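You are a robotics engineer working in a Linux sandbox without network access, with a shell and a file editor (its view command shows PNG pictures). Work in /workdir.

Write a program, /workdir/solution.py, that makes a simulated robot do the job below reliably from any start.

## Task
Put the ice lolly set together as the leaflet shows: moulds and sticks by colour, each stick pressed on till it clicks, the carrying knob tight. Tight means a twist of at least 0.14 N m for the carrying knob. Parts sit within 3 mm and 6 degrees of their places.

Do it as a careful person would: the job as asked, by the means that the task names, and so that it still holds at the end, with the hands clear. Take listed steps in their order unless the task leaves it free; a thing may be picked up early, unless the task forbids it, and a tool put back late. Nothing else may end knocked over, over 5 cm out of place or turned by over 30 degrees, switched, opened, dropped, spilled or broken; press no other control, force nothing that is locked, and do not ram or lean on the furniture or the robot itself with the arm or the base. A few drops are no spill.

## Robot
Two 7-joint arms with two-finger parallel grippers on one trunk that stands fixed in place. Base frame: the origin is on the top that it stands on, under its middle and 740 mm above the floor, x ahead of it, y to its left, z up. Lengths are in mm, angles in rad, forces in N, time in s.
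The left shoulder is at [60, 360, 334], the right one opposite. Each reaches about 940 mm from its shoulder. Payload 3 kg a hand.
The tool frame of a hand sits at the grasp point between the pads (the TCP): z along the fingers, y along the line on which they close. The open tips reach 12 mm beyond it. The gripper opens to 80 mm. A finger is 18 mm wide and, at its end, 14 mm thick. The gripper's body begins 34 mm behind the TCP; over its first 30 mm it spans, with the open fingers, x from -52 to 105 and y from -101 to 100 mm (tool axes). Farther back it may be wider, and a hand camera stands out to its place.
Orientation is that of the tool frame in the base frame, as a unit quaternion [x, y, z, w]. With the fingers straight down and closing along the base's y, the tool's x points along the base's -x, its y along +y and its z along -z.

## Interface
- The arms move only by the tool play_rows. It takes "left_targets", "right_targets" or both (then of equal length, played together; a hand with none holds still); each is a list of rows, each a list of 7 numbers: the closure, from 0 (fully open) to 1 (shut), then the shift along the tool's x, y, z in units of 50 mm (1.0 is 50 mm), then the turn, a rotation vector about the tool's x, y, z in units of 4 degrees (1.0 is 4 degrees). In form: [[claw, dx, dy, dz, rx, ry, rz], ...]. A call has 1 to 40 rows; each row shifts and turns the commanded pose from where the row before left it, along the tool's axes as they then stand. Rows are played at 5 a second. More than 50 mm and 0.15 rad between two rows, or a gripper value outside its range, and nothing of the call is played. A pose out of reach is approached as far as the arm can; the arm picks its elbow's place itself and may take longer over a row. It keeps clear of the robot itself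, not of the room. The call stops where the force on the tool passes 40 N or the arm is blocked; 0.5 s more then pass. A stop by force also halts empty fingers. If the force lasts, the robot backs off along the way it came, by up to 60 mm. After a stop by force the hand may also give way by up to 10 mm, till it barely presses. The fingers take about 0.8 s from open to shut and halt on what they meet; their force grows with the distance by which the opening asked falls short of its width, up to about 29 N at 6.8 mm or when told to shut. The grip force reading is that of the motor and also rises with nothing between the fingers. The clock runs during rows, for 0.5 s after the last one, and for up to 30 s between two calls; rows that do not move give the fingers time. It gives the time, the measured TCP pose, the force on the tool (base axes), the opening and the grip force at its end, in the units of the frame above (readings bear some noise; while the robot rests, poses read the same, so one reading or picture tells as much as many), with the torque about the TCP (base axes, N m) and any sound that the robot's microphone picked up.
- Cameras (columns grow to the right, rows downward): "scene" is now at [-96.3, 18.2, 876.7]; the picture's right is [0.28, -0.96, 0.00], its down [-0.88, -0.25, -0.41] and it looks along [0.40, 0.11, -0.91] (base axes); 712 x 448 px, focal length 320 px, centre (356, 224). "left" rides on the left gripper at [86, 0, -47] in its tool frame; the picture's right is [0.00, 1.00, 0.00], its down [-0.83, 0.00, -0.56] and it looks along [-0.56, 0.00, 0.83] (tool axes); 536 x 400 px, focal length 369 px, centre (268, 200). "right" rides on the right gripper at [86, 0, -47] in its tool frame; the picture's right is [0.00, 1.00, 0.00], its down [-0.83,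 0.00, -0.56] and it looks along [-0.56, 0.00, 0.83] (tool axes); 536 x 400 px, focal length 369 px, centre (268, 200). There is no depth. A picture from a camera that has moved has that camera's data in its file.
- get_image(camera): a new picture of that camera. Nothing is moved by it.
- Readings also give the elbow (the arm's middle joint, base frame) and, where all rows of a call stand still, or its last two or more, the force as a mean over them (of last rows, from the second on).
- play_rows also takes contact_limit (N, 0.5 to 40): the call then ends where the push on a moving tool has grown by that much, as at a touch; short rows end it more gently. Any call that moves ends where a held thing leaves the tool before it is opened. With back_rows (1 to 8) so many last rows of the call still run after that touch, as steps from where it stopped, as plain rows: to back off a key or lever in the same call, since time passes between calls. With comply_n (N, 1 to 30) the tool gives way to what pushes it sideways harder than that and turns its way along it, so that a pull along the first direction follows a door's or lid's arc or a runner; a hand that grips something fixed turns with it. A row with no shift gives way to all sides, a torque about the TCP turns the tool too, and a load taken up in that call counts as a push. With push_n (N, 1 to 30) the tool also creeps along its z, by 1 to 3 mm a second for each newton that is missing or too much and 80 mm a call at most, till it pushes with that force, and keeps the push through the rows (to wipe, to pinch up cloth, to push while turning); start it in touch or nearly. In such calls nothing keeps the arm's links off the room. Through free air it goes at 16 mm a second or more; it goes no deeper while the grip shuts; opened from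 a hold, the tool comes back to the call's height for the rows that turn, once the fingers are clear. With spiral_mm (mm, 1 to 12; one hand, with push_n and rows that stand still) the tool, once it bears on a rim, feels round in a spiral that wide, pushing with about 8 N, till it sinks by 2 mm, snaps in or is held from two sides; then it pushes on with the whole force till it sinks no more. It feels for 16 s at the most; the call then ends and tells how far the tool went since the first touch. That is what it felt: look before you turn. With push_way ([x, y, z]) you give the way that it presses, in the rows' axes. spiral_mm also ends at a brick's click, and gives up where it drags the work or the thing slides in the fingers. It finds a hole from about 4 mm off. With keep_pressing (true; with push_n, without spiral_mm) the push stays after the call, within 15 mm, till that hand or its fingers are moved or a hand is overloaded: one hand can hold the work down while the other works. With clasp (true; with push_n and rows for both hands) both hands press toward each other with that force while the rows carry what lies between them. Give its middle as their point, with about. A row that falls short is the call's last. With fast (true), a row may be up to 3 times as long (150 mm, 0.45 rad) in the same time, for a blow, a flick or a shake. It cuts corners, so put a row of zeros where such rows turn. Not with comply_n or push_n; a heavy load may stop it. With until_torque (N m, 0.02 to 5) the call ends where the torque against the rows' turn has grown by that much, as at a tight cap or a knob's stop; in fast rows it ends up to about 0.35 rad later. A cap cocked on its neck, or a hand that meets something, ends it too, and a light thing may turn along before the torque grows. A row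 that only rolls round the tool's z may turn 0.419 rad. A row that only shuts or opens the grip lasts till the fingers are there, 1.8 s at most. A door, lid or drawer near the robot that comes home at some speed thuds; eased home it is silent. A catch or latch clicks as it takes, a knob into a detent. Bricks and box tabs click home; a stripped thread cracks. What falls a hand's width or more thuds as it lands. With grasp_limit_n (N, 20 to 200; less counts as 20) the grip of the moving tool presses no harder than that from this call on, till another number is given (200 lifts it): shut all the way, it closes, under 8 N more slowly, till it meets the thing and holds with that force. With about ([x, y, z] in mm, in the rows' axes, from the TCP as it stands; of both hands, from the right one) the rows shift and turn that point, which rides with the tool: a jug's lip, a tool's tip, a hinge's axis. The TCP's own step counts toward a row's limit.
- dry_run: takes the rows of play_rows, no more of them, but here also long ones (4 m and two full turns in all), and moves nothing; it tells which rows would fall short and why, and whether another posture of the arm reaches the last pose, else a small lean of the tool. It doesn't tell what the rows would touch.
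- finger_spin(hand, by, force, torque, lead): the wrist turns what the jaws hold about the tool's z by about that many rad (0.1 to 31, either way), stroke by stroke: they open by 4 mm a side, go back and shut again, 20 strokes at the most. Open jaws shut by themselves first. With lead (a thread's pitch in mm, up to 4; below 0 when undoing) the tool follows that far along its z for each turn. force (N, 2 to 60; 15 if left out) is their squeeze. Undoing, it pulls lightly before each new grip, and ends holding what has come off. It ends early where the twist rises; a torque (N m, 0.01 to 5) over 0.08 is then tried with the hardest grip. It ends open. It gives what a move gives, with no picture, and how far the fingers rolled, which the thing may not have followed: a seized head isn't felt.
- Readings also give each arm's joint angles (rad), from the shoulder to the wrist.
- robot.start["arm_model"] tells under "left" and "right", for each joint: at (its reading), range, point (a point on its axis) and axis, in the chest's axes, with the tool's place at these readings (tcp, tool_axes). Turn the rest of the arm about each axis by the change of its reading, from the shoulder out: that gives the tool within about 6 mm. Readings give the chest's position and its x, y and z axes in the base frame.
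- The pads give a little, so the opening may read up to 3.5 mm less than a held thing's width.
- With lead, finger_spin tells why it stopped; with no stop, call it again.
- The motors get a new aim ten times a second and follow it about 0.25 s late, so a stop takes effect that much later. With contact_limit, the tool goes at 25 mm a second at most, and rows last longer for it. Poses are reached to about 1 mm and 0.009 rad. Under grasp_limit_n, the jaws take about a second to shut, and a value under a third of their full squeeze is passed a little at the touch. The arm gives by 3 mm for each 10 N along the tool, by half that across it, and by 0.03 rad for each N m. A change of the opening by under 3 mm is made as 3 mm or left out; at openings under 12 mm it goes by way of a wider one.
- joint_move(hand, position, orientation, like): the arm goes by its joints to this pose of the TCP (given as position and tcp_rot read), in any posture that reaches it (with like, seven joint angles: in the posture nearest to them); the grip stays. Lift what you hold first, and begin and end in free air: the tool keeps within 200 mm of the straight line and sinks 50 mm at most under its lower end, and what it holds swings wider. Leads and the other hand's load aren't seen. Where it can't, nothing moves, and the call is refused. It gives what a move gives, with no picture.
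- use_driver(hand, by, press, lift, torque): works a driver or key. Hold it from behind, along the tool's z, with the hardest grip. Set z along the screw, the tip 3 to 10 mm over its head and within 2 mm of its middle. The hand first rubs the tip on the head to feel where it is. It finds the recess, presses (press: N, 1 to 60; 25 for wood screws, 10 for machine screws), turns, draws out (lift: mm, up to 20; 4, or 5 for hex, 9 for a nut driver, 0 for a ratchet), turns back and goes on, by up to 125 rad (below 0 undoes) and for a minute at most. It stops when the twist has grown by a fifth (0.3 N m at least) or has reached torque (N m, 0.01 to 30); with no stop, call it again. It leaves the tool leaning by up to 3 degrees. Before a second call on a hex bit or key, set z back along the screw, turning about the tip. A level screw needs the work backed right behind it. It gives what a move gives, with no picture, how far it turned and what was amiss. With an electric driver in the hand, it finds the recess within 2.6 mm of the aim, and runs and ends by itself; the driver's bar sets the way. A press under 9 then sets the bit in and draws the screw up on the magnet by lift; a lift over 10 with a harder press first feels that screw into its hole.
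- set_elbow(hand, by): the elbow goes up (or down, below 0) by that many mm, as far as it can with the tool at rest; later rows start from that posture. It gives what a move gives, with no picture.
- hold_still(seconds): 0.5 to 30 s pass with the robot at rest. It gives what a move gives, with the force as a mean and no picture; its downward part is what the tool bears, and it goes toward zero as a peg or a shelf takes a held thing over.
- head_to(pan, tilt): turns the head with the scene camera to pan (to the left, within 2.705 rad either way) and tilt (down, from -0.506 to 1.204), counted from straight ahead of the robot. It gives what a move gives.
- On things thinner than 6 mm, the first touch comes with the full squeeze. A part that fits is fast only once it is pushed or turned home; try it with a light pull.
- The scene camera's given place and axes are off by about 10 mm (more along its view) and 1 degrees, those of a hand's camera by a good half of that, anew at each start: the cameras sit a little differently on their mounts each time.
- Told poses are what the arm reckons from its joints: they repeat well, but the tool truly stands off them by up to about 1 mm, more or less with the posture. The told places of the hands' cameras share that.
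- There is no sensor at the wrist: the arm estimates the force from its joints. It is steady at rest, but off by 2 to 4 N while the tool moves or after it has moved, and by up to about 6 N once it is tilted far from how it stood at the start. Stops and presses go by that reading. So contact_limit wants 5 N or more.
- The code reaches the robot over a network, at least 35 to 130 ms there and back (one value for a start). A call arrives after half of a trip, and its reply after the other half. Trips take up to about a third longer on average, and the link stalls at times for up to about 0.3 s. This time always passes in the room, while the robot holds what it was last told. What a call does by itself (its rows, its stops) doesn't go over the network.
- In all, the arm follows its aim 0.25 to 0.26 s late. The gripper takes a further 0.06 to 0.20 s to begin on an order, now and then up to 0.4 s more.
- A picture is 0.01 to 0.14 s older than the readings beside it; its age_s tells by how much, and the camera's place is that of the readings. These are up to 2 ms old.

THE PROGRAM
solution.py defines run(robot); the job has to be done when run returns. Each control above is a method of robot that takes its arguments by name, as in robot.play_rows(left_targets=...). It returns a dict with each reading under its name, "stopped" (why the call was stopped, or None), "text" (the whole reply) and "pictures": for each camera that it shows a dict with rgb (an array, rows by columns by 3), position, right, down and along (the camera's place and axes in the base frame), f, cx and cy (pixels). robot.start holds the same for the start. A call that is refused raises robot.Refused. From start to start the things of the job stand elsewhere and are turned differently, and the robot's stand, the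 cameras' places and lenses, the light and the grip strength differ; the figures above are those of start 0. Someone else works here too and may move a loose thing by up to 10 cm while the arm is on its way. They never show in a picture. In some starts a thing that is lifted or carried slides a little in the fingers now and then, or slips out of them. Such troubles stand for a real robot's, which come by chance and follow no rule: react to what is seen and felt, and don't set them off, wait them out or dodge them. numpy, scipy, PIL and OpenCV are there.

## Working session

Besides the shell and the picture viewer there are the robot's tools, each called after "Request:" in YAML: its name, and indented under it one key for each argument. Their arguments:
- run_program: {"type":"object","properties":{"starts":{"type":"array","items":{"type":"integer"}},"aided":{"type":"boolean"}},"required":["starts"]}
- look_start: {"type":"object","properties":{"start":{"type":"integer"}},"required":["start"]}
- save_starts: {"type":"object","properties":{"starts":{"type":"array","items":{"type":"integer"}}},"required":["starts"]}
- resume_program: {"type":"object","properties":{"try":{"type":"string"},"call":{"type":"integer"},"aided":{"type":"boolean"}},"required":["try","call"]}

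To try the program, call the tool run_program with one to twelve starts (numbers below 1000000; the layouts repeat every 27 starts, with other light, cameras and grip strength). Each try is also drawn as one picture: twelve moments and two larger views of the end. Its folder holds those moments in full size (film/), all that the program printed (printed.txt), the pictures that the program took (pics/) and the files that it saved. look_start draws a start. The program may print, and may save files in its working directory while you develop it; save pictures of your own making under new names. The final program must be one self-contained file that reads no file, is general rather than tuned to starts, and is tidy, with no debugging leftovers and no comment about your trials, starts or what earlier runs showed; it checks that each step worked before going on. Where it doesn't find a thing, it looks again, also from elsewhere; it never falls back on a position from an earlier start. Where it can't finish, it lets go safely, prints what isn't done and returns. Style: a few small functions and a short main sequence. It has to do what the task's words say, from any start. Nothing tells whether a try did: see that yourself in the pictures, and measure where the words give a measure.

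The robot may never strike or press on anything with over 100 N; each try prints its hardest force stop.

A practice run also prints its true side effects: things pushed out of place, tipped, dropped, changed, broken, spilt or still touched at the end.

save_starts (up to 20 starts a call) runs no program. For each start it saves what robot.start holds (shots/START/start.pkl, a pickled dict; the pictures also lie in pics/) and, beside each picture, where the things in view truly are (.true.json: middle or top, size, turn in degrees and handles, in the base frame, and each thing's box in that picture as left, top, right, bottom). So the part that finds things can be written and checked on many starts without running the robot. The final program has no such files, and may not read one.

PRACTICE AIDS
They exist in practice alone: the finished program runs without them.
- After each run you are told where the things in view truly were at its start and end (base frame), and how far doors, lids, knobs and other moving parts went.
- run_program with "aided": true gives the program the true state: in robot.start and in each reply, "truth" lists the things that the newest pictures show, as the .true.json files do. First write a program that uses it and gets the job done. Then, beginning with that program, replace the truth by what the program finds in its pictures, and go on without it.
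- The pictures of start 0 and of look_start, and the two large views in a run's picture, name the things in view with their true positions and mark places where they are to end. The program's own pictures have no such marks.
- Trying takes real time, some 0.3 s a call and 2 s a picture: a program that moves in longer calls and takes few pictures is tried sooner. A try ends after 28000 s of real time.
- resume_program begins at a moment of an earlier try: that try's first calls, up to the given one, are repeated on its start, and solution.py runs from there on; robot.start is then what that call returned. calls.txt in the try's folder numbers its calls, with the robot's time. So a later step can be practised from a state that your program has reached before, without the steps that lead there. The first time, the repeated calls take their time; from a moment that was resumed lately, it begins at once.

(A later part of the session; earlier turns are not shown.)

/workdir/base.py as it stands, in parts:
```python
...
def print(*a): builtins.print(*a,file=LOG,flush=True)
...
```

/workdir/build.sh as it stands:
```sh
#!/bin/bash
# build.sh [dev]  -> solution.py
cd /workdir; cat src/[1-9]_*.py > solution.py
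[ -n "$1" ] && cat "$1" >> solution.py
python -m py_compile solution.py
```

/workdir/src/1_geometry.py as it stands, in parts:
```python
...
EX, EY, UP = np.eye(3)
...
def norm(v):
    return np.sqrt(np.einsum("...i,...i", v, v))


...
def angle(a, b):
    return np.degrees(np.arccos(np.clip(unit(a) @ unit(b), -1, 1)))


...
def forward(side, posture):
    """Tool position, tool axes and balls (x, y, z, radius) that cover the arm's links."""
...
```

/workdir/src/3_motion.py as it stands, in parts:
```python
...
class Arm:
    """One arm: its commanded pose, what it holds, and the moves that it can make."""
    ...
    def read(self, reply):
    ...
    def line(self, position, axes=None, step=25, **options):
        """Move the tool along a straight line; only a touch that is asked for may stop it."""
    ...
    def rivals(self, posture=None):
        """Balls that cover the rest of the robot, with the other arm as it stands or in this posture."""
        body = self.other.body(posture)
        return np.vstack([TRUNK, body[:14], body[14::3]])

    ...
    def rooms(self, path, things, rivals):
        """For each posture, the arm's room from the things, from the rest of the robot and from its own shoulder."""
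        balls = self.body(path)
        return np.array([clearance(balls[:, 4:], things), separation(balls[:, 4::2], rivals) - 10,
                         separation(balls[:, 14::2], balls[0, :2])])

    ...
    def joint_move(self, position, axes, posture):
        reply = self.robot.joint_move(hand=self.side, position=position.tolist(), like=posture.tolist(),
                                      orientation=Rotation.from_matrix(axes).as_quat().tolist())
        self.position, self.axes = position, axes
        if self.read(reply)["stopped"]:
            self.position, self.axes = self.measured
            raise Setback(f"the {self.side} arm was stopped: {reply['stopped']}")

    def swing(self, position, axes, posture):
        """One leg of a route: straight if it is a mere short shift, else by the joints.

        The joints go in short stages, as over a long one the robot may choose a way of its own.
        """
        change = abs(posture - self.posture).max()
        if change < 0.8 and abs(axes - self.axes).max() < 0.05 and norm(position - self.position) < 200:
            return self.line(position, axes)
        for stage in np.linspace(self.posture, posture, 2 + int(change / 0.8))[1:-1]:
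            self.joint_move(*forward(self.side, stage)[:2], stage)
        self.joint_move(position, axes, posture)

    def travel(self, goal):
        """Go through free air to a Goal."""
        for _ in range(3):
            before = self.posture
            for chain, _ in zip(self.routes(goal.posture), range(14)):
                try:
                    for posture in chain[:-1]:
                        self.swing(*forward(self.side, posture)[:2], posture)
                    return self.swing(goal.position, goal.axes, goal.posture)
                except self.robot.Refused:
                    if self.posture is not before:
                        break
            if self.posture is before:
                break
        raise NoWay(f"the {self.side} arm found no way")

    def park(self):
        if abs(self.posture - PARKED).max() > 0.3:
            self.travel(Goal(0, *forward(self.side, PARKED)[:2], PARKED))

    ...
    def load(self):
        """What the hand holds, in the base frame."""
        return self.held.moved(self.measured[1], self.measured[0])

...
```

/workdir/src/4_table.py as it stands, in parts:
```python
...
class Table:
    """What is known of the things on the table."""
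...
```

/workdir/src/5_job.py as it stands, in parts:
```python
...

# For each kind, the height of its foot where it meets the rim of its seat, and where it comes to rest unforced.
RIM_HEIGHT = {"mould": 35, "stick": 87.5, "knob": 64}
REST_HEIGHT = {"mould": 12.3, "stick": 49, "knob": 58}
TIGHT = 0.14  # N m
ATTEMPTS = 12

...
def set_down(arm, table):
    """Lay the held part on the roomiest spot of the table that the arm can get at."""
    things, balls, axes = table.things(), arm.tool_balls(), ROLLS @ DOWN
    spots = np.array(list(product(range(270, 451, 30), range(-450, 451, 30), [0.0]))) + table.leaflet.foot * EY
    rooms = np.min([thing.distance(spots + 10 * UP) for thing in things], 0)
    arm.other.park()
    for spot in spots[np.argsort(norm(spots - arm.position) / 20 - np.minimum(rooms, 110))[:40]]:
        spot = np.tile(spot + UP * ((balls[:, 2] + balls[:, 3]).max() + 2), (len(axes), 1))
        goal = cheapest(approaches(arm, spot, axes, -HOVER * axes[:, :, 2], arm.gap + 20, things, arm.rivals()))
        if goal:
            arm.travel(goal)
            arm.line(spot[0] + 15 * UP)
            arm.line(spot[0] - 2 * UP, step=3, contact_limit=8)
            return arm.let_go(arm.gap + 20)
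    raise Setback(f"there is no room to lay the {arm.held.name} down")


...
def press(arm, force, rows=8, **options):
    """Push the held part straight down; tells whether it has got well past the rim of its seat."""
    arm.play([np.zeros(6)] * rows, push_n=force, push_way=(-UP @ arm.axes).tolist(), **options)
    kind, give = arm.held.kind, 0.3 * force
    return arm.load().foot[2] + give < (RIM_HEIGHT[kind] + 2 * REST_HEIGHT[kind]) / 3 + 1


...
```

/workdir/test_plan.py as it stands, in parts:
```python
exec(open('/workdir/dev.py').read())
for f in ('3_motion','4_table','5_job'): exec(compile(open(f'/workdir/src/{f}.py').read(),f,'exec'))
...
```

Request:
run_program:
  starts: [1]
  aided: true

```text
start 1: the program ran to its end; ended at 32 s after 18 calls; force stops 0; side effects: none; picture: runs/033_start1/film.png
truly, at the start (base frame, mm): ice lolly stand middle [358.0, 39.0, 32.0], turned -165.0 degrees; red lolly mould middle [406.0, 310.0, 42.0], turned -89.0 degrees; yellow lolly mould middle [326.0, 380.0, 42.0], turned -89.0 degrees; green lolly mould middle [327.0, 240.0, 42.0], turned -89.0 degrees; blue lolly mould middle [407.0, 240.0, 42.0], turned -89.0 degrees; purple lolly mould middle [406.0, 380.0, 42.0], turned -89.0 degrees; white lolly mould middle [326.0, 310.0, 42.0], turned -89.0 degrees; red lolly stick middle [364.0, -259.0, 46.0], turned -94.0 degrees; yellow lolly stick middle [452.0, -124.0, 46.0], turned -94.0 degrees; green lolly stick middle [368.0, -189.0, 46.0], turned -94.0 degrees; blue lolly stick middle [373.0, -119.0, 46.0], turned -94.0 degrees; purple lolly stick middle [448.0, -194.0, 46.0], turned -94.0 degrees; white lolly stick middle [444.0, -264.0, 46.0], turned -94.0 degrees; carrying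 knob middle [476.0, 344.0, 31.0], turned 151.0 degrees; mould holder middle [401.0, 310.0, 15.0], turned -89.0 degrees; ice lolly set leaflet middle [615.0, 60.0, 133.0], turned -90.0 degrees
truly, at the end (base frame, mm): ice lolly stand middle [358.0, 39.0, 32.0], turned -165.0 degrees; red lolly mould middle [406.0, 310.0, 42.0], turned -89.0 degrees; yellow lolly mould middle [326.0, 380.0, 42.0], turned -89.0 degrees; green lolly mould middle [327.0, 240.0, 42.0], turned -89.0 degrees; blue lolly mould middle [407.0, 240.0, 42.0], turned -89.0 degrees; purple lolly mould middle [406.0, 380.0, 42.0], turned -89.0 degrees; white lolly mould middle [326.0, 310.0, 42.0], turned -89.0 degrees; red lolly stick middle [364.0, -259.0, 46.0], turned -94.0 degrees; yellow lolly stick middle [452.0, -124.0, 46.0], turned -94.0 degrees; green lolly stick middle [368.0, -189.0, 46.0], turned -94.0 degrees; blue lolly stick middle [373.0, -119.0, 46.0], turned -94.0 degrees; purple lolly stick middle [448.0, -194.0, 46.0], turned -94.0 degrees; white lolly stick middle [444.0, -264.0, 46.0], turned -94.0 degrees; carrying knob middle [476.0, 344.0, 31.0], turned 151.0 degrees
[ 0.4   0.3   0.6   1.75 -0.6   1.1  -1.  ] [492. 131. 341.] [ 0.  0. -0. -0.  0. -0.  0.]
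[ 0.    0.3   1.    1.75 -0.6   1.1  -1.  ] [501. 120. 387.] [ 0.03 -0.01 -0.04 -0.    0.01 -0.   -0.  ]
[-0.3   0.3   1.3   1.75 -0.6   1.1  -1.  ] [506. 108. 434.] [ 0.02 -0.02 -0.03  0.    0.02 -0.01 -0.01]
[-0.5   0.3   1.5   1.75 -0.6   1.1  -1.  ] [507.  98. 469.] [ 0.01 -0.02 -0.02  0.    0.03 -0.01 -0.02]
[-0.8   0.3   1.8   1.75 -0.6   1.1  -1.  ] [505.  80. 525.] [ 0.02  0.02 -0.01 -0.01 -0.01  0.01  0.01]
[-1.1   0.3   2.1   1.75 -0.6   1.1  -1.  ] [495.  63. 579.] [ 0.04  0.03 -0.02 -0.   -0.03  0.01  0.02]
[ 0.5  -0.2   0.3   1.75 -0.6   1.1  -2.  ] [511.   7. 634.] [-0.02 -0.    0.02  0.    0.01 -0.   -0.  ]
[ 0.4   0.3   0.6   1.75 -0.6   1.1  -2.9 ] [492. 131. 341.] [ 0.03 -0.01 -0.03  0.    0.01 -0.   -0.01]
[ 0.    0.3   1.    1.75 -0.6   1.1  -2.9 ] [501. 120. 387.] [ 0.01 -0.01 -0.02  0.    0.01 -0.01 -0.  ]
[-0.3   0.3   1.3   1.75 -0.6   1.1  -2.9 ] [506. 108. 434.] [ 0.01 -0.01 -0.02  0.    0.01 -0.   -0.01]
[-0.5   0.3   1.5   1.75 -0.6   1.1  -2.9 ] [507.  98. 469.] [ 0.01  0.   -0.01 -0.    0.    0.   -0.  ]
[-0.8   0.3   1.8   1.75 -0.6   1.1  -2.9 ] [505.  80. 525.] [-0.02 -0.02  0.    0.    0.03 -0.01 -0.02]
[-1.1   0.3   2.1   1.75 -0.6   1.1  -2.9 ] [495.  63. 579.] [ 0.07  0.04 -0.04 -0.01 -0.05  0.03  0.03]
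[ 0.5  -0.2   0.3   1.75 -0.6   1.1  -2.  ] [511.   7. 634.] [-0.01 -0.    0.01 -0.    0.    0.    0.  ]
{'at': [0.21136, -0.19391, 0.08936, 2.2801, 0.02042, 1.05488, 0.28903], 'range': [[-2.86234, 2.86234], [-1.72788, 1.72788], [-2.86234, 2.86234], [0.10472, 3.03687], [-2.86234, 2.86234], [-0.57596, 3.12414], [-3.64774, 2.07694]], 'point': [[60.0, -360.0, 0.0], [60.0, -360.0, 0.0], [0.5, -372.8, 310.1], [77.7, -348.7, 325.9], [436.4, -240.2, 208.2], [436.4, -240.2, 208.2], [520.7, -215.1, 101.2]], 'axis': [[0.0, 0.0, 1.0], [-0.2097, 0.9778, 0.0], [-0.1884, -0.0404, 0.9813], [-0.2945, 0.9555, -0.0172], [0.8336, 0.2481, -0.4935], [-0.2849, 0.9586, 0.0006], [-0.0003, 0.0006, -1.0]], 'slides': [False, False, False, False, False, False, False], 'tcp': [520.7, -215.0, 1.2], 'tool_axes': [[-1.0, 0.0001, 0.0003], [0.0001, 1.0, 0.0006], [-0.0003, 0.0006, -1.0]]}
```

```bash
cd /workdir && cat > exp_like.py <<'E'
np.set_printoptions(precision=2,suppress=True,linewidth=200)
def run(robot):
    tb=Table();arms=L,R=Arm(robot,'left',tb),Arm(robot,'right',tb);L.other,R.other=R,L
    for a in arms: a.line(np.append(a.position[:2],470),step=40)
    L.park();R.park()
    def go(q,a=R):
        q=np.array(q);p,ax,_=forward(a.side,q)
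        try: a.joint_move(p,ax,q)
        except robot.Refused as e: print(q,p.round(),'refused',a.rooms(q[None],[],a.rivals()).ravel());return False
        print(q,p.round(),abs(a.posture-q).max().round(2),a.rooms(q[None],[],a.rivals()).ravel());return True
    a=np.array([-0.3,-0.2,1.2,1.9,-0.3,1.2,-2.4]);b=np.array([-0.4,0.3,1.5,2.3,-0.6,1.1,-2.9]);c=np.array([-0.57,0.79,1.85,2.62,-0.91,1.01,-3.26])
    go([0.5,-0.2,0.3,1.75,-0.6,1.1,-2]);go(a);go(b);go(a)
    for q in np.linspace(a,b,5)[1:]: go(q)
    for q in np.linspace(b,c,5)[1:]: go(q)
E
./build.sh exp_like.py
```

```text
(no output)
```

Request:
run_program:
  starts: [1]
  aided: true

```text
start 1: the program ran to its end; ended at 25 s after 16 calls; force stops 0; side effects: none; picture: runs/034_start1/film.png
truly, at the start (base frame, mm): ice lolly stand middle [358.0, 39.0, 32.0], turned -165.0 degrees; red lolly mould middle [406.0, 310.0, 42.0], turned -89.0 degrees; yellow lolly mould middle [326.0, 380.0, 42.0], turned -89.0 degrees; green lolly mould middle [327.0, 240.0, 42.0], turned -89.0 degrees; blue lolly mould middle [407.0, 240.0, 42.0], turned -89.0 degrees; purple lolly mould middle [406.0, 380.0, 42.0], turned -89.0 degrees; white lolly mould middle [326.0, 310.0, 42.0], turned -89.0 degrees; red lolly stick middle [364.0, -259.0, 46.0], turned -94.0 degrees; yellow lolly stick middle [452.0, -124.0, 46.0], turned -94.0 degrees; green lolly stick middle [368.0, -189.0, 46.0], turned -94.0 degrees; blue lolly stick middle [373.0, -119.0, 46.0], turned -94.0 degrees; purple lolly stick middle [448.0, -194.0, 46.0], turned -94.0 degrees; white lolly stick middle [444.0, -264.0, 46.0], turned -94.0 degrees; carrying knob middle [476.0, 344.0, 31.0], turned 151.0 degrees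; mould holder middle [401.0, 310.0, 15.0], turned -89.0 degrees; ice lolly set leaflet middle [615.0, 60.0, 133.0], turned -90.0 degrees
truly, at the end (base frame, mm): ice lolly stand middle [358.0, 39.0, 32.0], turned -165.0 degrees; red lolly mould middle [406.0, 310.0, 42.0], turned -89.0 degrees; yellow lolly mould middle [326.0, 380.0, 42.0], turned -89.0 degrees; green lolly mould middle [327.0, 240.0, 42.0], turned -89.0 degrees; blue lolly mould middle [407.0, 240.0, 42.0], turned -89.0 degrees; purple lolly mould middle [406.0, 380.0, 42.0], turned -89.0 degrees; white lolly mould middle [326.0, 310.0, 42.0], turned -89.0 degrees; yellow lolly stick middle [452.0, -124.0, 46.0], turned -94.0 degrees; green lolly stick middle [368.0, -189.0, 46.0], turned -94.0 degrees; blue lolly stick middle [373.0, -119.0, 46.0], turned -94.0 degrees; purple lolly stick middle [448.0, -194.0, 46.0], turned -94.0 degrees; white lolly stick middle [444.0, -264.0, 46.0], turned -94.0 degrees; carrying knob middle [476.0, 344.0, 31.0], turned 151.0 degrees; stick holder middle [408.0, -192.0, 22.0], turned -94.0 degrees; mould holder middle [401.0, 310.0, 15.0], turned -89.0 degrees
[ 0.5  -0.2   0.3   1.75 -0.6   1.1  -2.  ] [511.   7. 634.] 0.05 [ 40.   109.86 491.55]
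[-0.3 -0.2  1.2  1.9 -0.3  1.2 -2.4] [434.  64. 456.] 0.06 [ 40.    87.77 404.59]
[-0.4  0.3  1.5  2.3 -0.6  1.1 -2.9] [320.  36. 222.] 0.02 [ 40.   118.64 301.89]
[-0.3 -0.2  1.2  1.9 -0.3  1.2 -2.4] [434.  64. 456.] 0.03 [ 40.    87.77 404.59]
[-0.33 -0.08  1.27  2.   -0.38  1.18 -2.52] [425.  56. 381.] 0.08 [ 40.   112.85 383.08]
[-0.35  0.05  1.35  2.1  -0.45  1.15 -2.65] [401.  49. 316.] 0.15 [ 40.   130.1  355.95]
[-0.38  0.17  1.43  2.2  -0.52  1.12 -2.77] [365.  42. 263.] 0.01 [ 40.   141.26 329.21]
[-0.4  0.3  1.5  2.3 -0.6  1.1 -2.9] [320.  36. 222.] 0.02 [ 40.   118.64 301.89]
[-0.44  0.42  1.59  2.38 -0.68  1.08 -2.99] [279.  34. 203.] 0.02 [ 40.    97.58 281.92]
[-0.48  0.55  1.68  2.46 -0.76  1.06 -3.08] [238.  34. 196.] 0.03 [ 40.    77.95 254.7 ]
[-0.53  0.67  1.76  2.54 -0.83  1.03 -3.17] [197.  33. 200.] 0.02 [ 40.    52.2  225.39]
[-0.57  0.79  1.85  2.62 -0.91  1.01 -3.26] [159.  31. 214.] 0.02 [ 40.    18.23 198.05]
```

```bash
cd /workdir && cat > exp_like.py <<'E'
np.set_printoptions(precision=2,suppress=True,linewidth=200)
def run(robot):
    tb=Table();arms=L,R=Arm(robot,'left',tb),Arm(robot,'right',tb);L.other,R.other=R,L
    R.opening=0
    print(L.posture,L.position,R.posture,R.position,R.gap)
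    def go(q,a=R):
        q=np.array(q);p,ax,_=forward(a.side,q)
        try: a.joint_move(p,ax,q)
        except robot.Refused as e: print(q,p.round(),'refused',e);return False
        print(q,p.round(),abs(a.posture-q).max().round(2));return True
    a=R.posture;b=np.array([-0.4,0.3,1.5,2.3,-0.6,1.1,-2.9]);c=np.array([-0.57,0.79,1.85,2.62,-0.91,1.01,-3.26])
    for s in (1,.8,.6,.4,.2):
        if go(a+s*(b-a)): go(a)
    for q in np.linspace(a,b,5)[1:]: go(q)
    for q in np.linspace(b,c,3)[1:]: go(q)
    go(b);go(a)
E
./build.sh exp_like.py
```

```text
(no output)
```

Request:
resume_program:
  try: "runs/032_start21"
  call: 317
  aided: true

```text
start 21: the program ran to its end; ended at 526 s after 17 calls; force stops 0; side effects: il stick red is still touched; picture: runs/035_start21/film.png
truly, at the start (base frame, mm): ice lolly stand middle [206.0, 70.0, 32.0], turned -79.0 degrees; red lolly mould middle [293.0, 291.0, 42.0], turned -90.0 degrees; yellow lolly mould middle [213.0, 360.0, 42.0], turned -90.0 degrees; green lolly mould middle [214.0, 220.0, 42.0], turned -90.0 degrees; blue lolly mould middle [294.0, 221.0, 42.0], turned -90.0 degrees; purple lolly mould middle [293.0, 361.0, 42.0], turned -90.0 degrees; white lolly mould middle [213.0, 290.0, 42.0], turned -90.0 degrees; red lolly stick middle [186.0, -291.0, 23.0], turned -168.0 degrees; yellow lolly stick middle [330.0, -100.0, 46.0], turned -90.0 degrees; green lolly stick middle [250.0, -170.0, 46.0], turned -90.0 degrees; blue lolly stick middle [250.0, -100.0, 46.0], turned -90.0 degrees; purple lolly stick middle [330.0, -170.0, 46.0], turned -90.0 degrees; white lolly stick middle [330.0, -240.0, 46.0], turned -90.0 degrees; carrying knob middle [361.0, 336.0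, 31.0], turned 22.0 degrees; bread crumbs canister middle [750.0, -100.0, 285.0], turned 19.0 degrees; rice vinegar bottle middle [750.0, 250.0, 320.0], turned -11.0 degrees
truly, at the end (base frame, mm): ice lolly stand middle [206.0, 70.0, 32.0], turned -79.0 degrees; red lolly mould middle [160.0, 29.0, 50.0], turned 21.0 degrees; yellow lolly mould middle [218.0, 9.0, 50.0], turned -80.0 degrees; green lolly mould middle [265.0, 51.0, 50.0], turned -99.0 degrees; blue lolly mould middle [253.0, 112.0, 50.0], turned -109.0 degrees; red lolly stick middle [324.0, 30.0, 197.0], turned -102.0 degrees; yellow lolly stick middle [218.0, 9.0, 83.0], turned -60.0 degrees; green lolly stick middle [265.0, 51.0, 83.0], turned -100.0 degrees; blue lolly stick middle [253.0, 112.0, 83.0], turned -110.0 degrees; purple lolly stick middle [194.0, 131.0, 83.0], turned -91.0 degrees; white lolly stick middle [147.0, 90.0, 83.0], turned -40.0 degrees; carrying knob middle [359.0, 342.0, 31.0], turned 90.0 degrees; ice lolly set leaflet middle [511.0, 33.0, 133.0], turned -90.0 degrees; stick holder middle [290.0, -170.0, 22.0], turned -90.0 degrees; mould holder middle [288.0, 291.0, 15.0], turned -90.0 degrees
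[ 0.29 -0.7   0.    1.6   0.01  1.7  -0.  ] [338.6 274.  799.7] [-0.27 -0.16  1.25  1.89 -0.34  1.22 -2.44] [408.6  86.4 448.4] 15.2
[-0.4  0.3  1.5  2.3 -0.6  1.1 -2.9] [320.  36. 222.] refused it found no way there; nothing moved
[-0.37  0.21  1.45  2.22 -0.55  1.12 -2.81] [351.  45. 254.] 0.01
[-0.27 -0.16  1.25  1.89 -0.34  1.22 -2.44] [408.  87. 448.] 0.01
[-0.35  0.12  1.4   2.14 -0.5   1.15 -2.71] [377.  55. 293.] 0.02
[-0.27 -0.16  1.25  1.89 -0.34  1.22 -2.44] [408.  87. 448.] 0.01
[-0.32  0.02  1.35  2.06 -0.44  1.17 -2.62] [396.  65. 340.] 0.1
[-0.27 -0.16  1.25  1.89 -0.34  1.22 -2.44] [408.  87. 448.] 0.01
[-0.29 -0.07  1.3   1.97 -0.39  1.2  -2.53] [407.  76. 392.] 0.06
[-0.27 -0.16  1.25  1.89 -0.34  1.22 -2.44] [408.  87. 448.] 0.04
[-0.3  -0.05  1.31  1.99 -0.41  1.19 -2.55] [405.  73. 378.] 0.1
[-0.33  0.07  1.37  2.1  -0.47  1.16 -2.67] [387.  60. 316.] 0.03
[-0.37  0.18  1.44  2.2  -0.53  1.13 -2.78] [358.  48. 263.] 0.01
[-0.4  0.3  1.5  2.3 -0.6  1.1 -2.9] [320.  36. 222.] 0.02
[-0.48  0.55  1.68  2.46 -0.76  1.06 -3.08] [238.  34. 196.] 0.03
[-0.57  0.79  1.85  2.62 -0.91  1.01 -3.26] [159.  31. 214.] 0.03
[-0.4  0.3  1.5  2.3 -0.6  1.1 -2.9] [320.  36. 222.] 0.02
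[-0.27 -0.16  1.25  1.89 -0.34  1.22 -2.44] [408.  87. 448.] refused it found no way there; nothing moved
```

```bash
cd /workdir && cat > /tmp/tilt.py <<'E'
exec(open('/workdir/dev.py').read())
def rep(a,b,tag):
    p,ax,_=forward('right',np.linspace(a,b,9));g=ax[:,2,:]
    R=Rotation.from_matrix(ax);from scipy.spatial.transform import Slerp
    S=Slerp([0,1],R[[0,-1]])(np.linspace(0,1,9))
    print(tag,'gravity vs start',np.array([angle(x,g[0]) for x in g]).round(),'tilt',np.degrees(np.arccos(-ax[:,2,2])).round(),'off slerp',np.degrees((S.inv()*R).magnitude()).max().round(),'off line',norm(p-np.linspace(p[0],p[-1],9)).max().round())
a=np.array([-0.27,-0.16,1.25,1.89,-0.34,1.22,-2.44]);b=np.array([-0.4,0.3,1.5,2.3,-0.6,1.1,-2.9]);c=np.array([-0.57,0.79,1.85,2.62,-0.91,1.01,-3.26])
rep(a,b,'refused');rep(a,a+.8*(b-a),'ok')
rep([-0.1,-0.3,1.1,2.4,-0.2,0.8,-2.4],[-0.2,0.2,1.5,2.2,-0.6,1.,-2.7],'refused')
rep([-0.3,-0.1,1.2,1.7,-0.4,1.4,-2.5],[-0.4,0.3,1.6,2.1,-0.6,1.2,-2.9],'refused')
a=np.array([-0.79,-0.03,0.61,2.81,1.78,0.78,0.51]);b=np.array([1.07,-0.07,-0.,2.19,0.43,1.39,-2.4])
rep(a,b,'detour');rep(a,(a+b)/2,'ok');rep((a+b)/2,b,'ok')
rep([0.7,-0.6,0.1,2.7,1.1,0.6,-1.],[1.1,0.05,0,2.3,0.,.7,-1],'handover?')
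E
python /tmp/tilt.py
```

```text
refused gravity vs start [ 0.  5. 10. 14. 19. 23. 26. 29. 32.] tilt [28. 26. 24. 22. 21. 20. 19. 18. 17.] off slerp 4.0 off line 30.0
ok gravity vs start [ 0.  4.  8. 12. 15. 19. 22. 25. 27.] tilt [28. 26. 25. 23. 22. 21. 20. 19. 18.] off slerp 2.0 off line 20.0
refused gravity vs start [ 0.  3.  7.  9. 11. 13. 14. 15. 15.] tilt [24. 23. 22. 21. 21. 20. 19. 18. 17.] off slerp 4.0 off line 22.0
refused gravity vs start [ 0.  4.  8. 12. 15. 18. 21. 23. 25.] tilt [28. 27. 25. 24. 22. 20. 19. 17. 15.] off slerp 3.0 off line 31.0
detour gravity vs start [ 0. 21. 42. 60. 75. 85. 89. 88. 82.] tilt [51. 54. 54. 54. 51. 48. 43. 37. 31.] off slerp 176.0 off line 112.0
ok gravity vs start [ 0. 11. 21. 31. 42. 51. 60. 68. 75.] tilt [51. 53. 54. 54. 54. 54. 54. 53. 51.] off slerp 11.0 off line 40.0
ok gravity vs start [ 0.  9. 18. 26. 34. 40. 46. 50. 53.] tilt [51. 50. 48. 45. 43. 40. 37. 34. 31.] off slerp 9.0 off line 23.0
handover? gravity vs start [ 0.  6. 12. 18. 24. 30. 36. 42. 48.] tilt [48. 43. 37. 32. 26. 20. 15.  9.  5.] off slerp 2.0 off line 12.0
```

```bash
cd /workdir && python - <<'E'
s=open('src/3_motion.py').read()
old=s[s.index('    def swing(self'):s.index('    def travel(self')]
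new='''    def swing(self, position, axes, posture):
        """One leg of a route: straight if it is a mere short shift, else by the joints.

        The joints go in short stages, as over a long one the robot may choose a way of its own, or none.
        """
        change, distance = abs(posture - self.posture).max(), norm(position - self.position)
        if change < 0.8 and distance < 200 and abs(axes - self.axes).max() < 0.05:
            return self.line(position, axes)
        stages = 1 + int(max(change / 0.8, distance / 150 if self.held else 0))
        for stage in np.linspace(self.posture, posture, stages + 1)[1:-1]:
            self.joint_move(*forward(self.side, stage)[:2], stage)
        self.joint_move(position, axes, posture)

'''
s=s.replace(old,new)
open('src/3_motion.py','w').write(s)
s=open('src/5_job.py').read()
s=s.replace('''# For each kind, the height of its foot where it meets the rim of its seat, and where it comes to rest unforced.
RIM_HEIGHT = {"mould": 35, "stick": 87.5, "knob": 64}
REST_HEIGHT = {"mould": 12.3, "stick": 49, "knob": 58}
''','''# For each kind, the height of its foot where it meets the rim of its seat, where it comes to rest unforced,
# and below which it is surely in.
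RIM_HEIGHT = {"mould": 35, "stick": 87.5, "knob": 64}
REST_HEIGHT = {"mould": 12.3, "stick": 49, "knob": 58}
SUNK_HEIGHT = {"mould": 18.5, "stick": 53, "knob": 61}
''')
s=s.replace('''    kind, give = arm.held.kind, 0.3 * force
    return arm.load().foot[2] + give < (RIM_HEIGHT[kind] + 2 * REST_HEIGHT[kind]) / 3 + 1
''','''    return arm.load().foot[2] < SUNK_HEIGHT[arm.held.kind]
''')
s=s.replace('''    spots = np.array(list(product(range(270, 451, 30), range(-450, 451, 30), [0.0]))) + table.leaflet.foot * EY
''','''    spots = np.array(list(product(range(270, 451, 30), range(-480, 481, 30), [0.0])))
    spots = spots[abs(spots[:, 1] - table.leaflet.foot[1]) < 460]  # the leaflet marks the table's middle
''')
s=s.replace("ATTEMPTS = 12","ATTEMPTS = 16")
open('src/5_job.py','w').write(s)
E
./build.sh devlog.py
```

```text
(no output)
```

Request:
run_program:
  starts: [8,10,12,13,14,16,17,19,20,22]
  aided: true

```text
start 8: the program ran to its end; ended at 776 s after 414 calls; force stops 0; side effects: none; picture: runs/036_start8/film.png
truly, at the start (base frame, mm): ice lolly stand middle [393.0, 109.0, 32.0], turned -179.0 degrees; red lolly mould middle [401.0, 363.0, 42.0], turned -93.0 degrees; yellow lolly mould middle [325.0, 437.0, 42.0], turned -93.0 degrees; green lolly mould middle [318.0, 298.0, 42.0], turned -93.0 degrees; blue lolly mould middle [397.0, 293.0, 42.0], turned -93.0 degrees; purple lolly mould middle [405.0, 433.0, 42.0], turned -93.0 degrees; white lolly mould middle [321.0, 368.0, 42.0], turned -93.0 degrees; red lolly stick middle [366.0, -210.0, 46.0], turned -95.0 degrees; yellow lolly stick middle [457.0, -77.0, 46.0], turned -95.0 degrees; green lolly stick middle [372.0, -140.0, 46.0], turned -95.0 degrees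; blue lolly stick middle [303.0, -49.0, 38.0], turned 167.0 degrees; purple lolly stick middle [451.0, -147.0, 46.0], turned -95.0 degrees; white lolly stick middle [445.0, -217.0, 46.0], turned -95.0 degrees; carrying knob middle [471.0, 359.0, 57.0], turned -93.0 degrees; ice lolly set leaflet middle [615.0, 110.0, 133.0], turned -90.0 degrees; mould holder middle [396.0, 363.0, 15.0], turned -93.0 degrees
truly, at the end (base frame, mm): ice lolly stand middle [393.0, 109.0, 32.0], turned 178.0 degrees; red lolly mould middle [364.0, 164.0, 50.0], turned -27.0 degrees; yellow lolly mould middle [331.0, 112.0, 50.0], turned -107.0 degrees; green lolly mould middle [360.0, 57.0, 50.0], turned -107.0 degrees; blue lolly mould middle [422.0, 54.0, 50.0], turned -177.0 degrees; purple lolly mould middle [455.0, 107.0, 50.0], turned -179.0 degrees; white lolly mould middle [426.0, 162.0, 50.0], turned -137.0 degrees; red lolly stick middle [364.0, 164.0, 83.0], turned -69.0 degrees; yellow lolly stick middle [331.0, 112.0, 83.0], turned -69.0 degrees; green lolly stick middle [360.0, 57.0, 83.0], turned -68.0 degrees; blue lolly stick middle [422.0, 54.0, 83.0], turned -166.0 degrees; purple lolly stick middle [455.0, 107.0, 83.0], turned -54.0 degrees; white lolly stick middle [426.0, 162.0, 83.0], turned -39.0 degrees; carrying knob middle [393.0, 109.0, 91.0], turned -127.0 degrees
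the set is put together

start 10: the program ran to its end; ended at 653 s after 362 calls; force stops 0; side effects: none; picture: runs/036_start10/film.png
truly, at the start (base frame, mm): ice lolly stand middle [357.0, 15.0, 32.0], turned 77.0 degrees; red lolly mould middle [380.0, 282.0, 42.0], turned -81.0 degrees; yellow lolly mould middle [290.0, 339.0, 42.0], turned -81.0 degrees; green lolly mould middle [312.0, 201.0, 42.0], turned -81.0 degrees; blue lolly mould middle [391.0, 213.0, 42.0], turned -81.0 degrees; purple lolly mould middle [369.0, 351.0, 42.0], turned -81.0 degrees; white lolly mould middle [301.0, 270.0, 42.0], turned -81.0 degrees; red lolly stick middle [377.0, -298.0, 46.0], turned -84.0 degrees; yellow lolly stick middle [442.0, -151.0, 46.0], turned -84.0 degrees; green lolly stick middle [370.0, -228.0, 46.0], turned -84.0 degrees; blue lolly stick middle [363.0, -159.0, 46.0], turned -84.0 degrees; purple lolly stick middle [449.0, -221.0, 46.0], turned -84.0 degrees; white lolly stick middle [456.0, -290.0, 46.0], turned -84.0 degrees; carrying knob middle [449.0, 293.0, 57.0], turned -81.0 degrees; ice lolly set leaflet middle [615.0, 10.0, 133.0], turned -90.0 degrees; stick holder middle [410.0, -224.0, 22.0], turned -84.0 degrees
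truly, at the end (base frame, mm): ice lolly stand middle [354.0, 15.0, 32.0], turned 70.0 degrees; red lolly mould middle [416.0, 27.0, 50.0], turned -126.0 degrees; yellow lolly mould middle [375.0, 74.0, 50.0], turned -56.0 degrees; green lolly mould middle [314.0, 63.0, 50.0], turned -106.0 degrees; blue lolly mould middle [294.0, 4.0, 50.0], turned -147.0 degrees; purple lolly mould middle [334.0, -43.0, 50.0], turned 143.0 degrees; white lolly mould middle [395.0, -32.0, 50.0], turned -67.0 degrees; red lolly stick middle [416.0, 27.0, 83.0], turned -10.0 degrees; yellow lolly stick middle [375.0, 74.0, 83.0], turned -110.0 degrees; green lolly stick middle [314.0, 63.0, 83.0], turned -90.0 degrees; blue lolly stick middle [294.0, 4.0, 83.0], turned -111.0 degrees; purple lolly stick middle [334.0, -43.0, 83.0], turned -50.0 degrees; white lolly stick middle [395.0, -32.0, 83.0], turned -81.0 degrees; carrying knob middle [354.0, 15.0, 91.0], turned -117.0 degrees
the set is put together

start 12: the program ran to its end; ended at 771 s after 414 calls; force stops 0; side effects: none; picture: runs/036_start12/film.png
truly, at the start (base frame, mm): ice lolly stand middle [337.0, 46.0, 32.0], turned -62.0 degrees; red lolly mould middle [391.0, 294.0, 42.0], turned -89.0 degrees; yellow lolly mould middle [310.0, 363.0, 42.0], turned -89.0 degrees; green lolly mould middle [312.0, 223.0, 42.0], turned -89.0 degrees; blue lolly mould middle [392.0, 224.0, 42.0], turned -89.0 degrees; purple lolly mould middle [390.0, 364.0, 42.0], turned -89.0 degrees; white lolly mould middle [311.0, 293.0, 42.0], turned -89.0 degrees; red lolly stick middle [282.0, -329.0, 23.0], turned 177.0 degrees; yellow lolly stick middle [434.0, -151.0, 46.0], turned -98.0 degrees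; green lolly stick middle [344.0, -209.0, 46.0], turned -98.0 degrees; blue lolly stick middle [354.0, -140.0, 46.0], turned -98.0 degrees; purple lolly stick middle [423.0, -221.0, 46.0], turned -98.0 degrees; white lolly stick middle [413.0, -290.0, 46.0], turned -98.0 degrees; carrying knob middle [455.0, 318.0, 31.0], turned 156.0 degrees; bread crumbs canister middle [850.0, -100.0, 285.0], turned 19.0 degrees; stick holder middle [384.0, -215.0, 22.0], turned -98.0 degrees
truly, at the end (base frame, mm): ice lolly stand middle [336.0, 46.0, 32.0], turned -63.0 degrees; red lolly mould middle [302.0, -5.0, 50.0], turned -151.0 degrees; yellow lolly mould middle [364.0, -9.0, 50.0], turned -140.0 degrees; green lolly mould middle [398.0, 43.0, 50.0], turned -91.0 degrees; blue lolly mould middle [370.0, 98.0, 50.0], turned -120.0 degrees; purple lolly mould middle [308.0, 102.0, 50.0], turned -70.0 degrees; white lolly mould middle [274.0, 49.0, 50.0], turned -170.0 degrees; red lolly stick middle [302.0, -5.0, 83.0], turned 50.0 degrees; yellow lolly stick middle [364.0, -9.0, 83.0], turned -120.0 degrees; green lolly stick middle [398.0, 43.0, 83.0], turned -110.0 degrees; blue lolly stick middle [370.0, 98.0, 83.0], turned -90.0 degrees; purple lolly stick middle [308.0, 102.0, 83.0], turned -70.0 degrees; white lolly stick middle [274.0, 49.0, 83.0], turned -99.0 degrees; carrying knob middle [336.0, 46.0, 91.0], turned 50.0 degrees
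the set is put together

start 13: the program ran to its end; ended at 758 s after 414 calls; force stops 0; side effects: none; picture: runs/036_start13/film.png
truly, at the start (base frame, mm): ice lolly stand middle [350.0, -42.0, 32.0], turned -92.0 degrees; red lolly mould middle [360.0, 190.0, 42.0], turned -90.0 degrees; yellow lolly mould middle [280.0, 260.0, 42.0], turned -90.0 degrees; green lolly mould middle [280.0, 120.0, 42.0], turned -90.0 degrees; blue lolly mould middle [360.0, 120.0, 42.0], turned -90.0 degrees; purple lolly mould middle [360.0, 260.0, 42.0], turned -90.0 degrees; white lolly mould middle [280.0, 190.0, 42.0], turned -90.0 degrees; red lolly stick middle [300.0, -340.0, 46.0], turned -90.0 degrees; yellow lolly stick middle [380.0, -200.0, 46.0], turned -90.0 degrees; green lolly stick middle [300.0, -270.0, 46.0], turned -90.0 degrees; blue lolly stick middle [300.0, -200.0, 46.0], turned -90.0 degrees; purple lolly stick middle [380.0, -270.0, 46.0], turned -90.0 degrees; white lolly stick middle [396.0, -425.0, 24.0], turned 4.0 degrees; carrying knob middle [426.0, 233.0, 31.0], turned 136.0 degrees; ice lolly set leaflet middle [565.0, -40.0, 133.0], turned -90.0 degrees; stick holder middle [340.0, -270.0, 22.0], turned -90.0 degrees
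truly, at the end (base frame, mm): ice lolly stand middle [350.0, -41.0, 32.0], turned -94.0 degrees; red lolly mould middle [295.0, -69.0, 50.0], turned -141.0 degrees; yellow lolly mould middle [347.0, -103.0, 50.0], turned -171.0 degrees; green lolly mould middle [402.0, -75.0, 50.0], turned -92.0 degrees; blue lolly mould middle [406.0, -13.0, 50.0], turned -60.0 degrees; purple lolly mould middle [354.0, 21.0, 50.0], turned -81.0 degrees; white lolly mould middle [299.0, -6.0, 50.0], turned -61.0 degrees; red lolly stick middle [295.0, -69.0, 83.0], turned -112.0 degrees; yellow lolly stick middle [347.0, -103.0, 83.0], turned -81.0 degrees; green lolly stick middle [402.0, -75.0, 83.0], turned -82.0 degrees; blue lolly stick middle [406.0, -13.0, 83.0], turned -82.0 degrees; purple lolly stick middle [354.0, 21.0, 83.0], turned -101.0 degrees; white lolly stick middle [299.0, -6.0, 83.0], turned -173.0 degrees; carrying knob middle [350.0, -41.0, 91.0], turned -172.0 degrees
the set is put together

start 14: the program ran to its end; ended at 731 s after 377 calls; force stops 0; side effects: none; picture: runs/036_start14/film.png
truly, at the start (base frame, mm): ice lolly stand middle [292.0, 111.0, 32.0], turned -89.0 degrees; red lolly mould middle [360.0, 340.0, 42.0], turned -90.0 degrees; yellow lolly mould middle [280.0, 410.0, 42.0], turned -90.0 degrees; green lolly mould middle [280.0, 270.0, 42.0], turned -90.0 degrees; blue lolly mould middle [360.0, 270.0, 42.0], turned -90.0 degrees; purple lolly mould middle [360.0, 410.0, 42.0], turned -90.0 degrees; white lolly mould middle [280.0, 340.0, 42.0], turned -90.0 degrees; red lolly stick middle [327.0, -206.0, 46.0], turned -84.0 degrees; yellow lolly stick middle [390.0, -58.0, 46.0], turned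 -84.0 degrees; green lolly stick middle [319.0, -136.0, 46.0], turned -84.0 degrees; blue lolly stick middle [311.0, -67.0, 46.0], turned -84.0 degrees; purple lolly stick middle [398.0, -127.0, 46.0], turned -84.0 degrees; white lolly stick middle [406.0, -197.0, 46.0], turned -84.0 degrees; carrying knob middle [417.0, 388.0, 31.0], turned -118.0 degrees; bread crumbs canister middle [800.0, -50.0, 285.0], turned 19.0 degrees; ice lolly set leaflet middle [565.0, 110.0, 133.0], turned -90.0 degrees
truly, at the end (base frame, mm): ice lolly stand middle [293.0, 110.0, 32.0], turned -91.0 degrees; red lolly mould middle [239.0, 80.0, 50.0], turned -161.0 degrees; yellow lolly mould middle [292.0, 49.0, 50.0], turned -142.0 degrees; green lolly mould middle [346.0, 79.0, 50.0], turned -111.0 degrees; blue lolly mould middle [348.0, 141.0, 50.0], turned -113.0 degrees; purple lolly mould middle [294.0, 173.0, 50.0], turned -152.0 degrees; white lolly mould middle [240.0, 143.0, 50.0], turned -63.0 degrees; red lolly stick middle [239.0, 80.0, 83.0], turned 164.0 degrees; yellow lolly stick middle [292.0, 49.0, 83.0], turned -75.0 degrees; green lolly stick middle [346.0, 79.0, 83.0], turned -34.0 degrees; blue lolly stick middle [348.0, 141.0, 83.0], turned -66.0 degrees; purple lolly stick middle [294.0, 173.0, 83.0], turned -46.0 degrees; white lolly stick middle [240.0, 143.0, 83.0], turned -36.0 degrees; carrying knob middle [293.0, 110.0, 91.0], turned -49.0 degrees
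the set is put together

start 16: the program ran to its end; ended at 730 s after 398 calls; force stops 0; side effects: none; picture: runs/036_start16/film.png
truly, at the start (base frame, mm): ice lolly stand middle [326.0, -43.0, 32.0], turned 161.0 degrees; red lolly mould middle [360.0, 190.0, 42.0], turned -90.0 degrees; yellow lolly mould middle [280.0, 260.0, 42.0], turned -90.0 degrees; green lolly mould middle [280.0, 120.0, 42.0], turned -90.0 degrees; blue lolly mould middle [360.0, 120.0, 42.0], turned -90.0 degrees; purple lolly mould middle [360.0, 260.0, 42.0], turned -90.0 degrees; white lolly mould middle [280.0, 190.0, 42.0], turned -90.0 degrees; red lolly stick middle [325.0, -372.0, 46.0], turned -88.0 degrees; yellow lolly stick middle [399.0, -229.0, 46.0], turned -88.0 degrees; green lolly stick middle [322.0, -302.0, 46.0], turned -88.0 degrees; blue lolly stick middle [319.0, -232.0, 46.0], turned -88.0 degrees; purple lolly stick middle [402.0, -299.0, 46.0], turned -88.0 degrees; white lolly stick middle [405.0, -369.0, 46.0], turned -88.0 degrees; carrying knob middle [487.0, 203.0, 20.0], turned -35.0 degrees; rice vinegar bottle middle [800.0, 150.0, 320.0], turned -11.0 degrees; ice lolly set leaflet middle [565.0, -40.0, 133.0], turned -90.0 degrees
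truly, at the end (base frame, mm): ice lolly stand middle [324.0, -43.0, 32.0], turned 158.0 degrees; red lolly mould middle [316.0, 19.0, 50.0], turned -52.0 degrees; yellow lolly mould middle [267.0, -20.0, 50.0], turned -82.0 degrees; green lolly mould middle [276.0, -81.0, 50.0], turned -63.0 degrees; blue lolly mould middle [334.0, -104.0, 50.0], turned -120.0 degrees; purple lolly mould middle [382.0, -66.0, 50.0], turned 179.0 degrees; white lolly mould middle [373.0, -5.0, 50.0], turned -132.0 degrees; red lolly stick middle [316.0, 19.0, 83.0], turned -79.0 degrees; yellow lolly stick middle [267.0, -20.0, 83.0], turned -99.0 degrees; green lolly stick middle [276.0, -81.0, 83.0], turned -70.0 degrees; blue lolly stick middle [334.0, -104.0, 83.0], turned -100.0 degrees; purple lolly stick middle [382.0, -66.0, 83.0], turned -99.0 degrees; white lolly stick middle [373.0, -5.0, 83.0], turned -89.0 degrees; carrying knob middle [324.0, -43.0, 91.0], turned 128.0 degrees
the set is put together

start 17: the program ran to its end; ended at 760 s after 411 calls; force stops 0; side effects: none; picture: runs/036_start17/film.png
truly, at the start (base frame, mm): ice lolly stand middle [343.0, 114.0, 32.0], turned -87.0 degrees; red lolly mould middle [410.0, 340.0, 42.0], turned -90.0 degrees; yellow lolly mould middle [330.0, 410.0, 42.0], turned -90.0 degrees; green lolly mould middle [330.0, 270.0, 42.0], turned -90.0 degrees; blue lolly mould middle [410.0, 270.0, 42.0], turned -90.0 degrees; purple lolly mould middle [410.0, 410.0, 42.0], turned -90.0 degrees; white lolly mould middle [330.0, 340.0, 42.0], turned -90.0 degrees; red lolly stick middle [302.0, -244.0, 23.0], turned -72.0 degrees; yellow lolly stick middle [432.0, -48.0, 46.0], turned -87.0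 degrees; green lolly stick middle [317.0, -122.0, 46.0], turned 57.0 degrees; blue lolly stick middle [352.0, -52.0, 46.0], turned -87.0 degrees; purple lolly stick middle [436.0, -118.0, 46.0], turned -87.0 degrees; white lolly stick middle [440.0, -188.0, 46.0], turned -87.0 degrees; carrying knob middle [480.0, 340.0, 57.0], turned -90.0 degrees; bread crumbs canister middle [850.0, -50.0, 285.0], turned 19.0 degrees; mould holder middle [405.0, 340.0, 15.0], turned -90.0 degrees
truly, at the end (base frame, mm): ice lolly stand middle [344.0, 114.0, 32.0], turned -87.0 degrees; red lolly mould middle [292.0, 80.0, 50.0], turned -110.0 degrees; yellow lolly mould middle [348.0, 51.0, 50.0], turned -100.0 degrees; green lolly mould middle [400.0, 85.0, 50.0], turned -70.0 degrees; blue lolly mould middle [396.0, 147.0, 50.0], turned -120.0 degrees; purple lolly mould middle [341.0, 176.0, 50.0], turned -160.0 degrees; white lolly mould middle [289.0, 142.0, 50.0], turned -50.0 degrees; red lolly stick middle [292.0, 80.0, 83.0], turned 10.0 degrees; yellow lolly stick middle [348.0, 51.0, 83.0], turned -76.0 degrees; green lolly stick middle [400.0, 85.0, 83.0], turned 82.0 degrees; blue lolly stick middle [396.0, 147.0, 83.0], turned -47.0 degrees; purple lolly stick middle [341.0, 176.0, 83.0], turned -57.0 degrees; white lolly stick middle [289.0, 142.0, 83.0], turned -67.0 degrees; carrying knob middle [344.0, 114.0, 91.0], turned -140.0 degrees
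the set is put together

start 19: the program ran to its end; ended at 799 s after 401 calls; force stops 0; side effects: none; picture: runs/036_start19/film.png
truly, at the start (base frame, mm): ice lolly stand middle [238.0, -41.0, 32.0], turned 79.0 degrees; red lolly mould middle [308.0, 216.0, 42.0], turned -89.0 degrees; yellow lolly mould middle [227.0, 285.0, 42.0], turned -89.0 degrees; green lolly mould middle [229.0, 145.0, 42.0], turned -89.0 degrees; blue lolly mould middle [309.0, 146.0, 42.0], turned -89.0 degrees; purple lolly mould middle [307.0, 286.0, 42.0], turned -89.0 degrees; white lolly mould middle [228.0, 215.0, 42.0], turned -89.0 degrees; red lolly stick middle [205.0, -338.0, 46.0], turned -103.0 degrees; yellow lolly stick middle [315.0, -220.0, 46.0], turned -103.0 degrees; green lolly stick middle [221.0, -270.0, 46.0], turned -103.0 degrees; blue lolly stick middle [237.0, -202.0, 46.0], turned -103.0 degrees; purple lolly stick middle [299.0, -288.0, 46.0], turned -103.0 degrees; white lolly stick middle [282.0, -356.0, 46.0], turned -103.0 degrees; carrying knob middle [378.0, 217.0, 57.0], turned -89.0 degrees; rice vinegar bottle middle [750.0, 150.0, 320.0], turned -11.0 degrees; bread crumbs canister middle [750.0, -200.0, 285.0], turned 19.0 degrees
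truly, at the end (base frame, mm): ice lolly stand middle [242.0, -42.0, 32.0], turned 83.0 degrees; red lolly mould middle [299.0, -18.0, 50.0], turned -117.0 degrees; yellow lolly mould middle [249.0, 19.0, 50.0], turned -158.0 degrees; green lolly mould middle [193.0, -5.0, 50.0], turned -3.0 degrees; purple lolly mould middle [234.0, -104.0, 50.0], turned -141.0 degrees; white lolly mould middle [291.0, -80.0, 50.0], turned -68.0 degrees; red lolly stick middle [299.0, -18.0, 83.0], turned -132.0 degrees; yellow lolly stick middle [249.0, 19.0, 83.0], turned -82.0 degrees; green lolly stick middle [193.0, -5.0, 83.0], turned -140.0 degrees; blue lolly stick middle [185.0, -67.0, 83.0], turned -152.0 degrees; purple lolly stick middle [234.0, -104.0, 83.0], turned -132.0 degrees; white lolly stick middle [291.0, -80.0, 83.0], turned -72.0 degrees; carrying knob middle [242.0, -42.0, 91.0], turned -148.0 degrees
setback: the green stick slipped out of the fingers
the set is put together

start 20: the program ran to its end; ended at 857 s after 499 calls; force stops 0; side effects: none; picture: runs/036_start20/film.png
truly, at the start (base frame, mm): ice lolly stand middle [286.0, 19.0, 32.0], turned -175.0 degrees; red lolly mould middle [347.0, 248.0, 42.0], turned -93.0 degrees; yellow lolly mould middle [271.0, 322.0, 42.0], turned -93.0 degrees; green lolly mould middle [263.0, 182.0, 42.0], turned -93.0 degrees; blue lolly mould middle [343.0, 178.0, 42.0], turned -93.0 degrees; purple lolly mould middle [351.0, 318.0, 42.0], turned -93.0 degrees; white lolly mould middle [267.0, 252.0, 42.0], turned -93.0 degrees; red lolly stick middle [282.0, -311.0, 46.0], turned -88.0 degrees; yellow lolly stick middle [357.0, -168.0, 46.0], turned -88.0 degrees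; green lolly stick middle [279.0, -241.0, 46.0], turned -88.0 degrees; blue lolly stick middle [277.0, -171.0, 46.0], turned -88.0 degrees; purple lolly stick middle [359.0, -238.0, 46.0], turned -88.0 degrees; white lolly stick middle [362.0, -308.0, 46.0], turned -88.0 degrees; carrying knob middle [432.0, 285.0, 30.0], turned 55.0 degrees; ice lolly set leaflet middle [565.0, 10.0, 133.0], turned -90.0 degrees; rice vinegar bottle middle [800.0, 200.0, 320.0], turned -11.0 degrees
truly, at the end (base frame, mm): ice lolly stand middle [286.0, 18.0, 32.0], turned -175.0 degrees; red lolly mould middle [251.0, 69.0, 50.0], turned -53.0 degrees; green lolly mould middle [260.0, -38.0, 50.0], turned -73.0 degrees; blue lolly mould middle [321.0, -33.0, 50.0], turned -74.0 degrees; white lolly mould middle [312.0, 74.0, 50.0], turned -113.0 degrees; red lolly stick middle [251.0, 69.0, 83.0], turned -137.0 degrees; yellow lolly stick middle [224.0, 13.0, 83.0], turned -48.0 degrees; green lolly stick middle [260.0, -38.0, 83.0], turned -108.0 degrees; blue lolly stick middle [321.0, -33.0, 83.0], turned -88.0 degrees; purple lolly stick middle [348.0, 23.0, 83.0], turned -84.0 degrees; white lolly stick middle [312.0, 74.0, 83.0], turned -78.0 degrees; carrying knob middle [286.0, 18.0, 91.0], turned 133.0 degrees
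setback: the hands find no way to pass the carrying knob
setback: the hands find no way to pass the carrying knob
setback: the carrying knob was laid down to be taken anew
the set is put together

start 22: the program ran to its end; ended at 859 s after 456 calls; force stops 0; side effects: none; picture: runs/036_start22/film.png
truly, at the start (base frame, mm): ice lolly stand middle [341.0, -38.0, 32.0], turned 168.0 degrees; red lolly mould middle [334.0, 227.0, 42.0], turned -75.0 degrees; yellow lolly mould middle [238.0, 273.0, 42.0], turned -75.0 degrees; green lolly mould middle [275.0, 138.0, 42.0], turned -75.0 degrees; blue lolly mould middle [353.0, 159.0, 42.0], turned -75.0 degrees; purple lolly mould middle [315.0, 294.0, 42.0], turned -75.0 degrees; white lolly mould middle [257.0, 205.0, 42.0], turned -75.0 degrees; red lolly stick middle [268.0, -438.0, 23.0], turned -158.0 degrees; yellow lolly stick middle [380.0, -200.0, 46.0], turned -90.0 degrees; green lolly stick middle [300.0, -270.0, 46.0], turned -90.0 degrees; blue lolly stick middle [300.0, -200.0, 46.0], turned -90.0 degrees; purple lolly stick middle [380.0, -270.0, 46.0], turned -90.0 degrees; white lolly stick middle [368.0, -418.0, 24.0], turned -130.0 degrees; carrying knob middle [410.0, 299.0, 25.0], turned 60.0 degrees; ice lolly set leaflet middle [568.0, -23.0, 133.0], turned -90.0 degrees; stick holder middle [340.0, -270.0, 22.0], turned -90.0 degrees
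truly, at the end (base frame, mm): ice lolly stand middle [341.0, -38.0, 32.0], turned 167.0 degrees; red lolly mould middle [323.0, 21.0, 50.0], turned -56.0 degrees; yellow lolly mould middle [281.0, -25.0, 50.0], turned 142.0 degrees; green lolly mould middle [299.0, -83.0, 50.0], turned -135.0 degrees; blue lolly mould middle [359.0, -98.0, 50.0], turned -95.0 degrees; purple lolly mould middle [402.0, -53.0, 50.0], turned -166.0 degrees; white lolly mould middle [383.0, 7.0, 50.0], turned -123.0 degrees; red lolly stick middle [323.0, 21.0, 83.0], turned 131.0 degrees; yellow lolly stick middle [281.0, -25.0, 83.0], turned -126.0 degrees; green lolly stick middle [299.0, -83.0, 83.0], turned -101.0 degrees; blue lolly stick middle [359.0, -98.0, 83.0], turned -91.0 degrees; purple lolly stick middle [402.0, -53.0, 83.0], turned -91.0 degrees; white lolly stick middle [383.0, 7.0, 83.0], turned -116.0 degrees; carrying knob middle [341.0, -38.0, 91.0], turned -178.0 degrees
the set is put together
```

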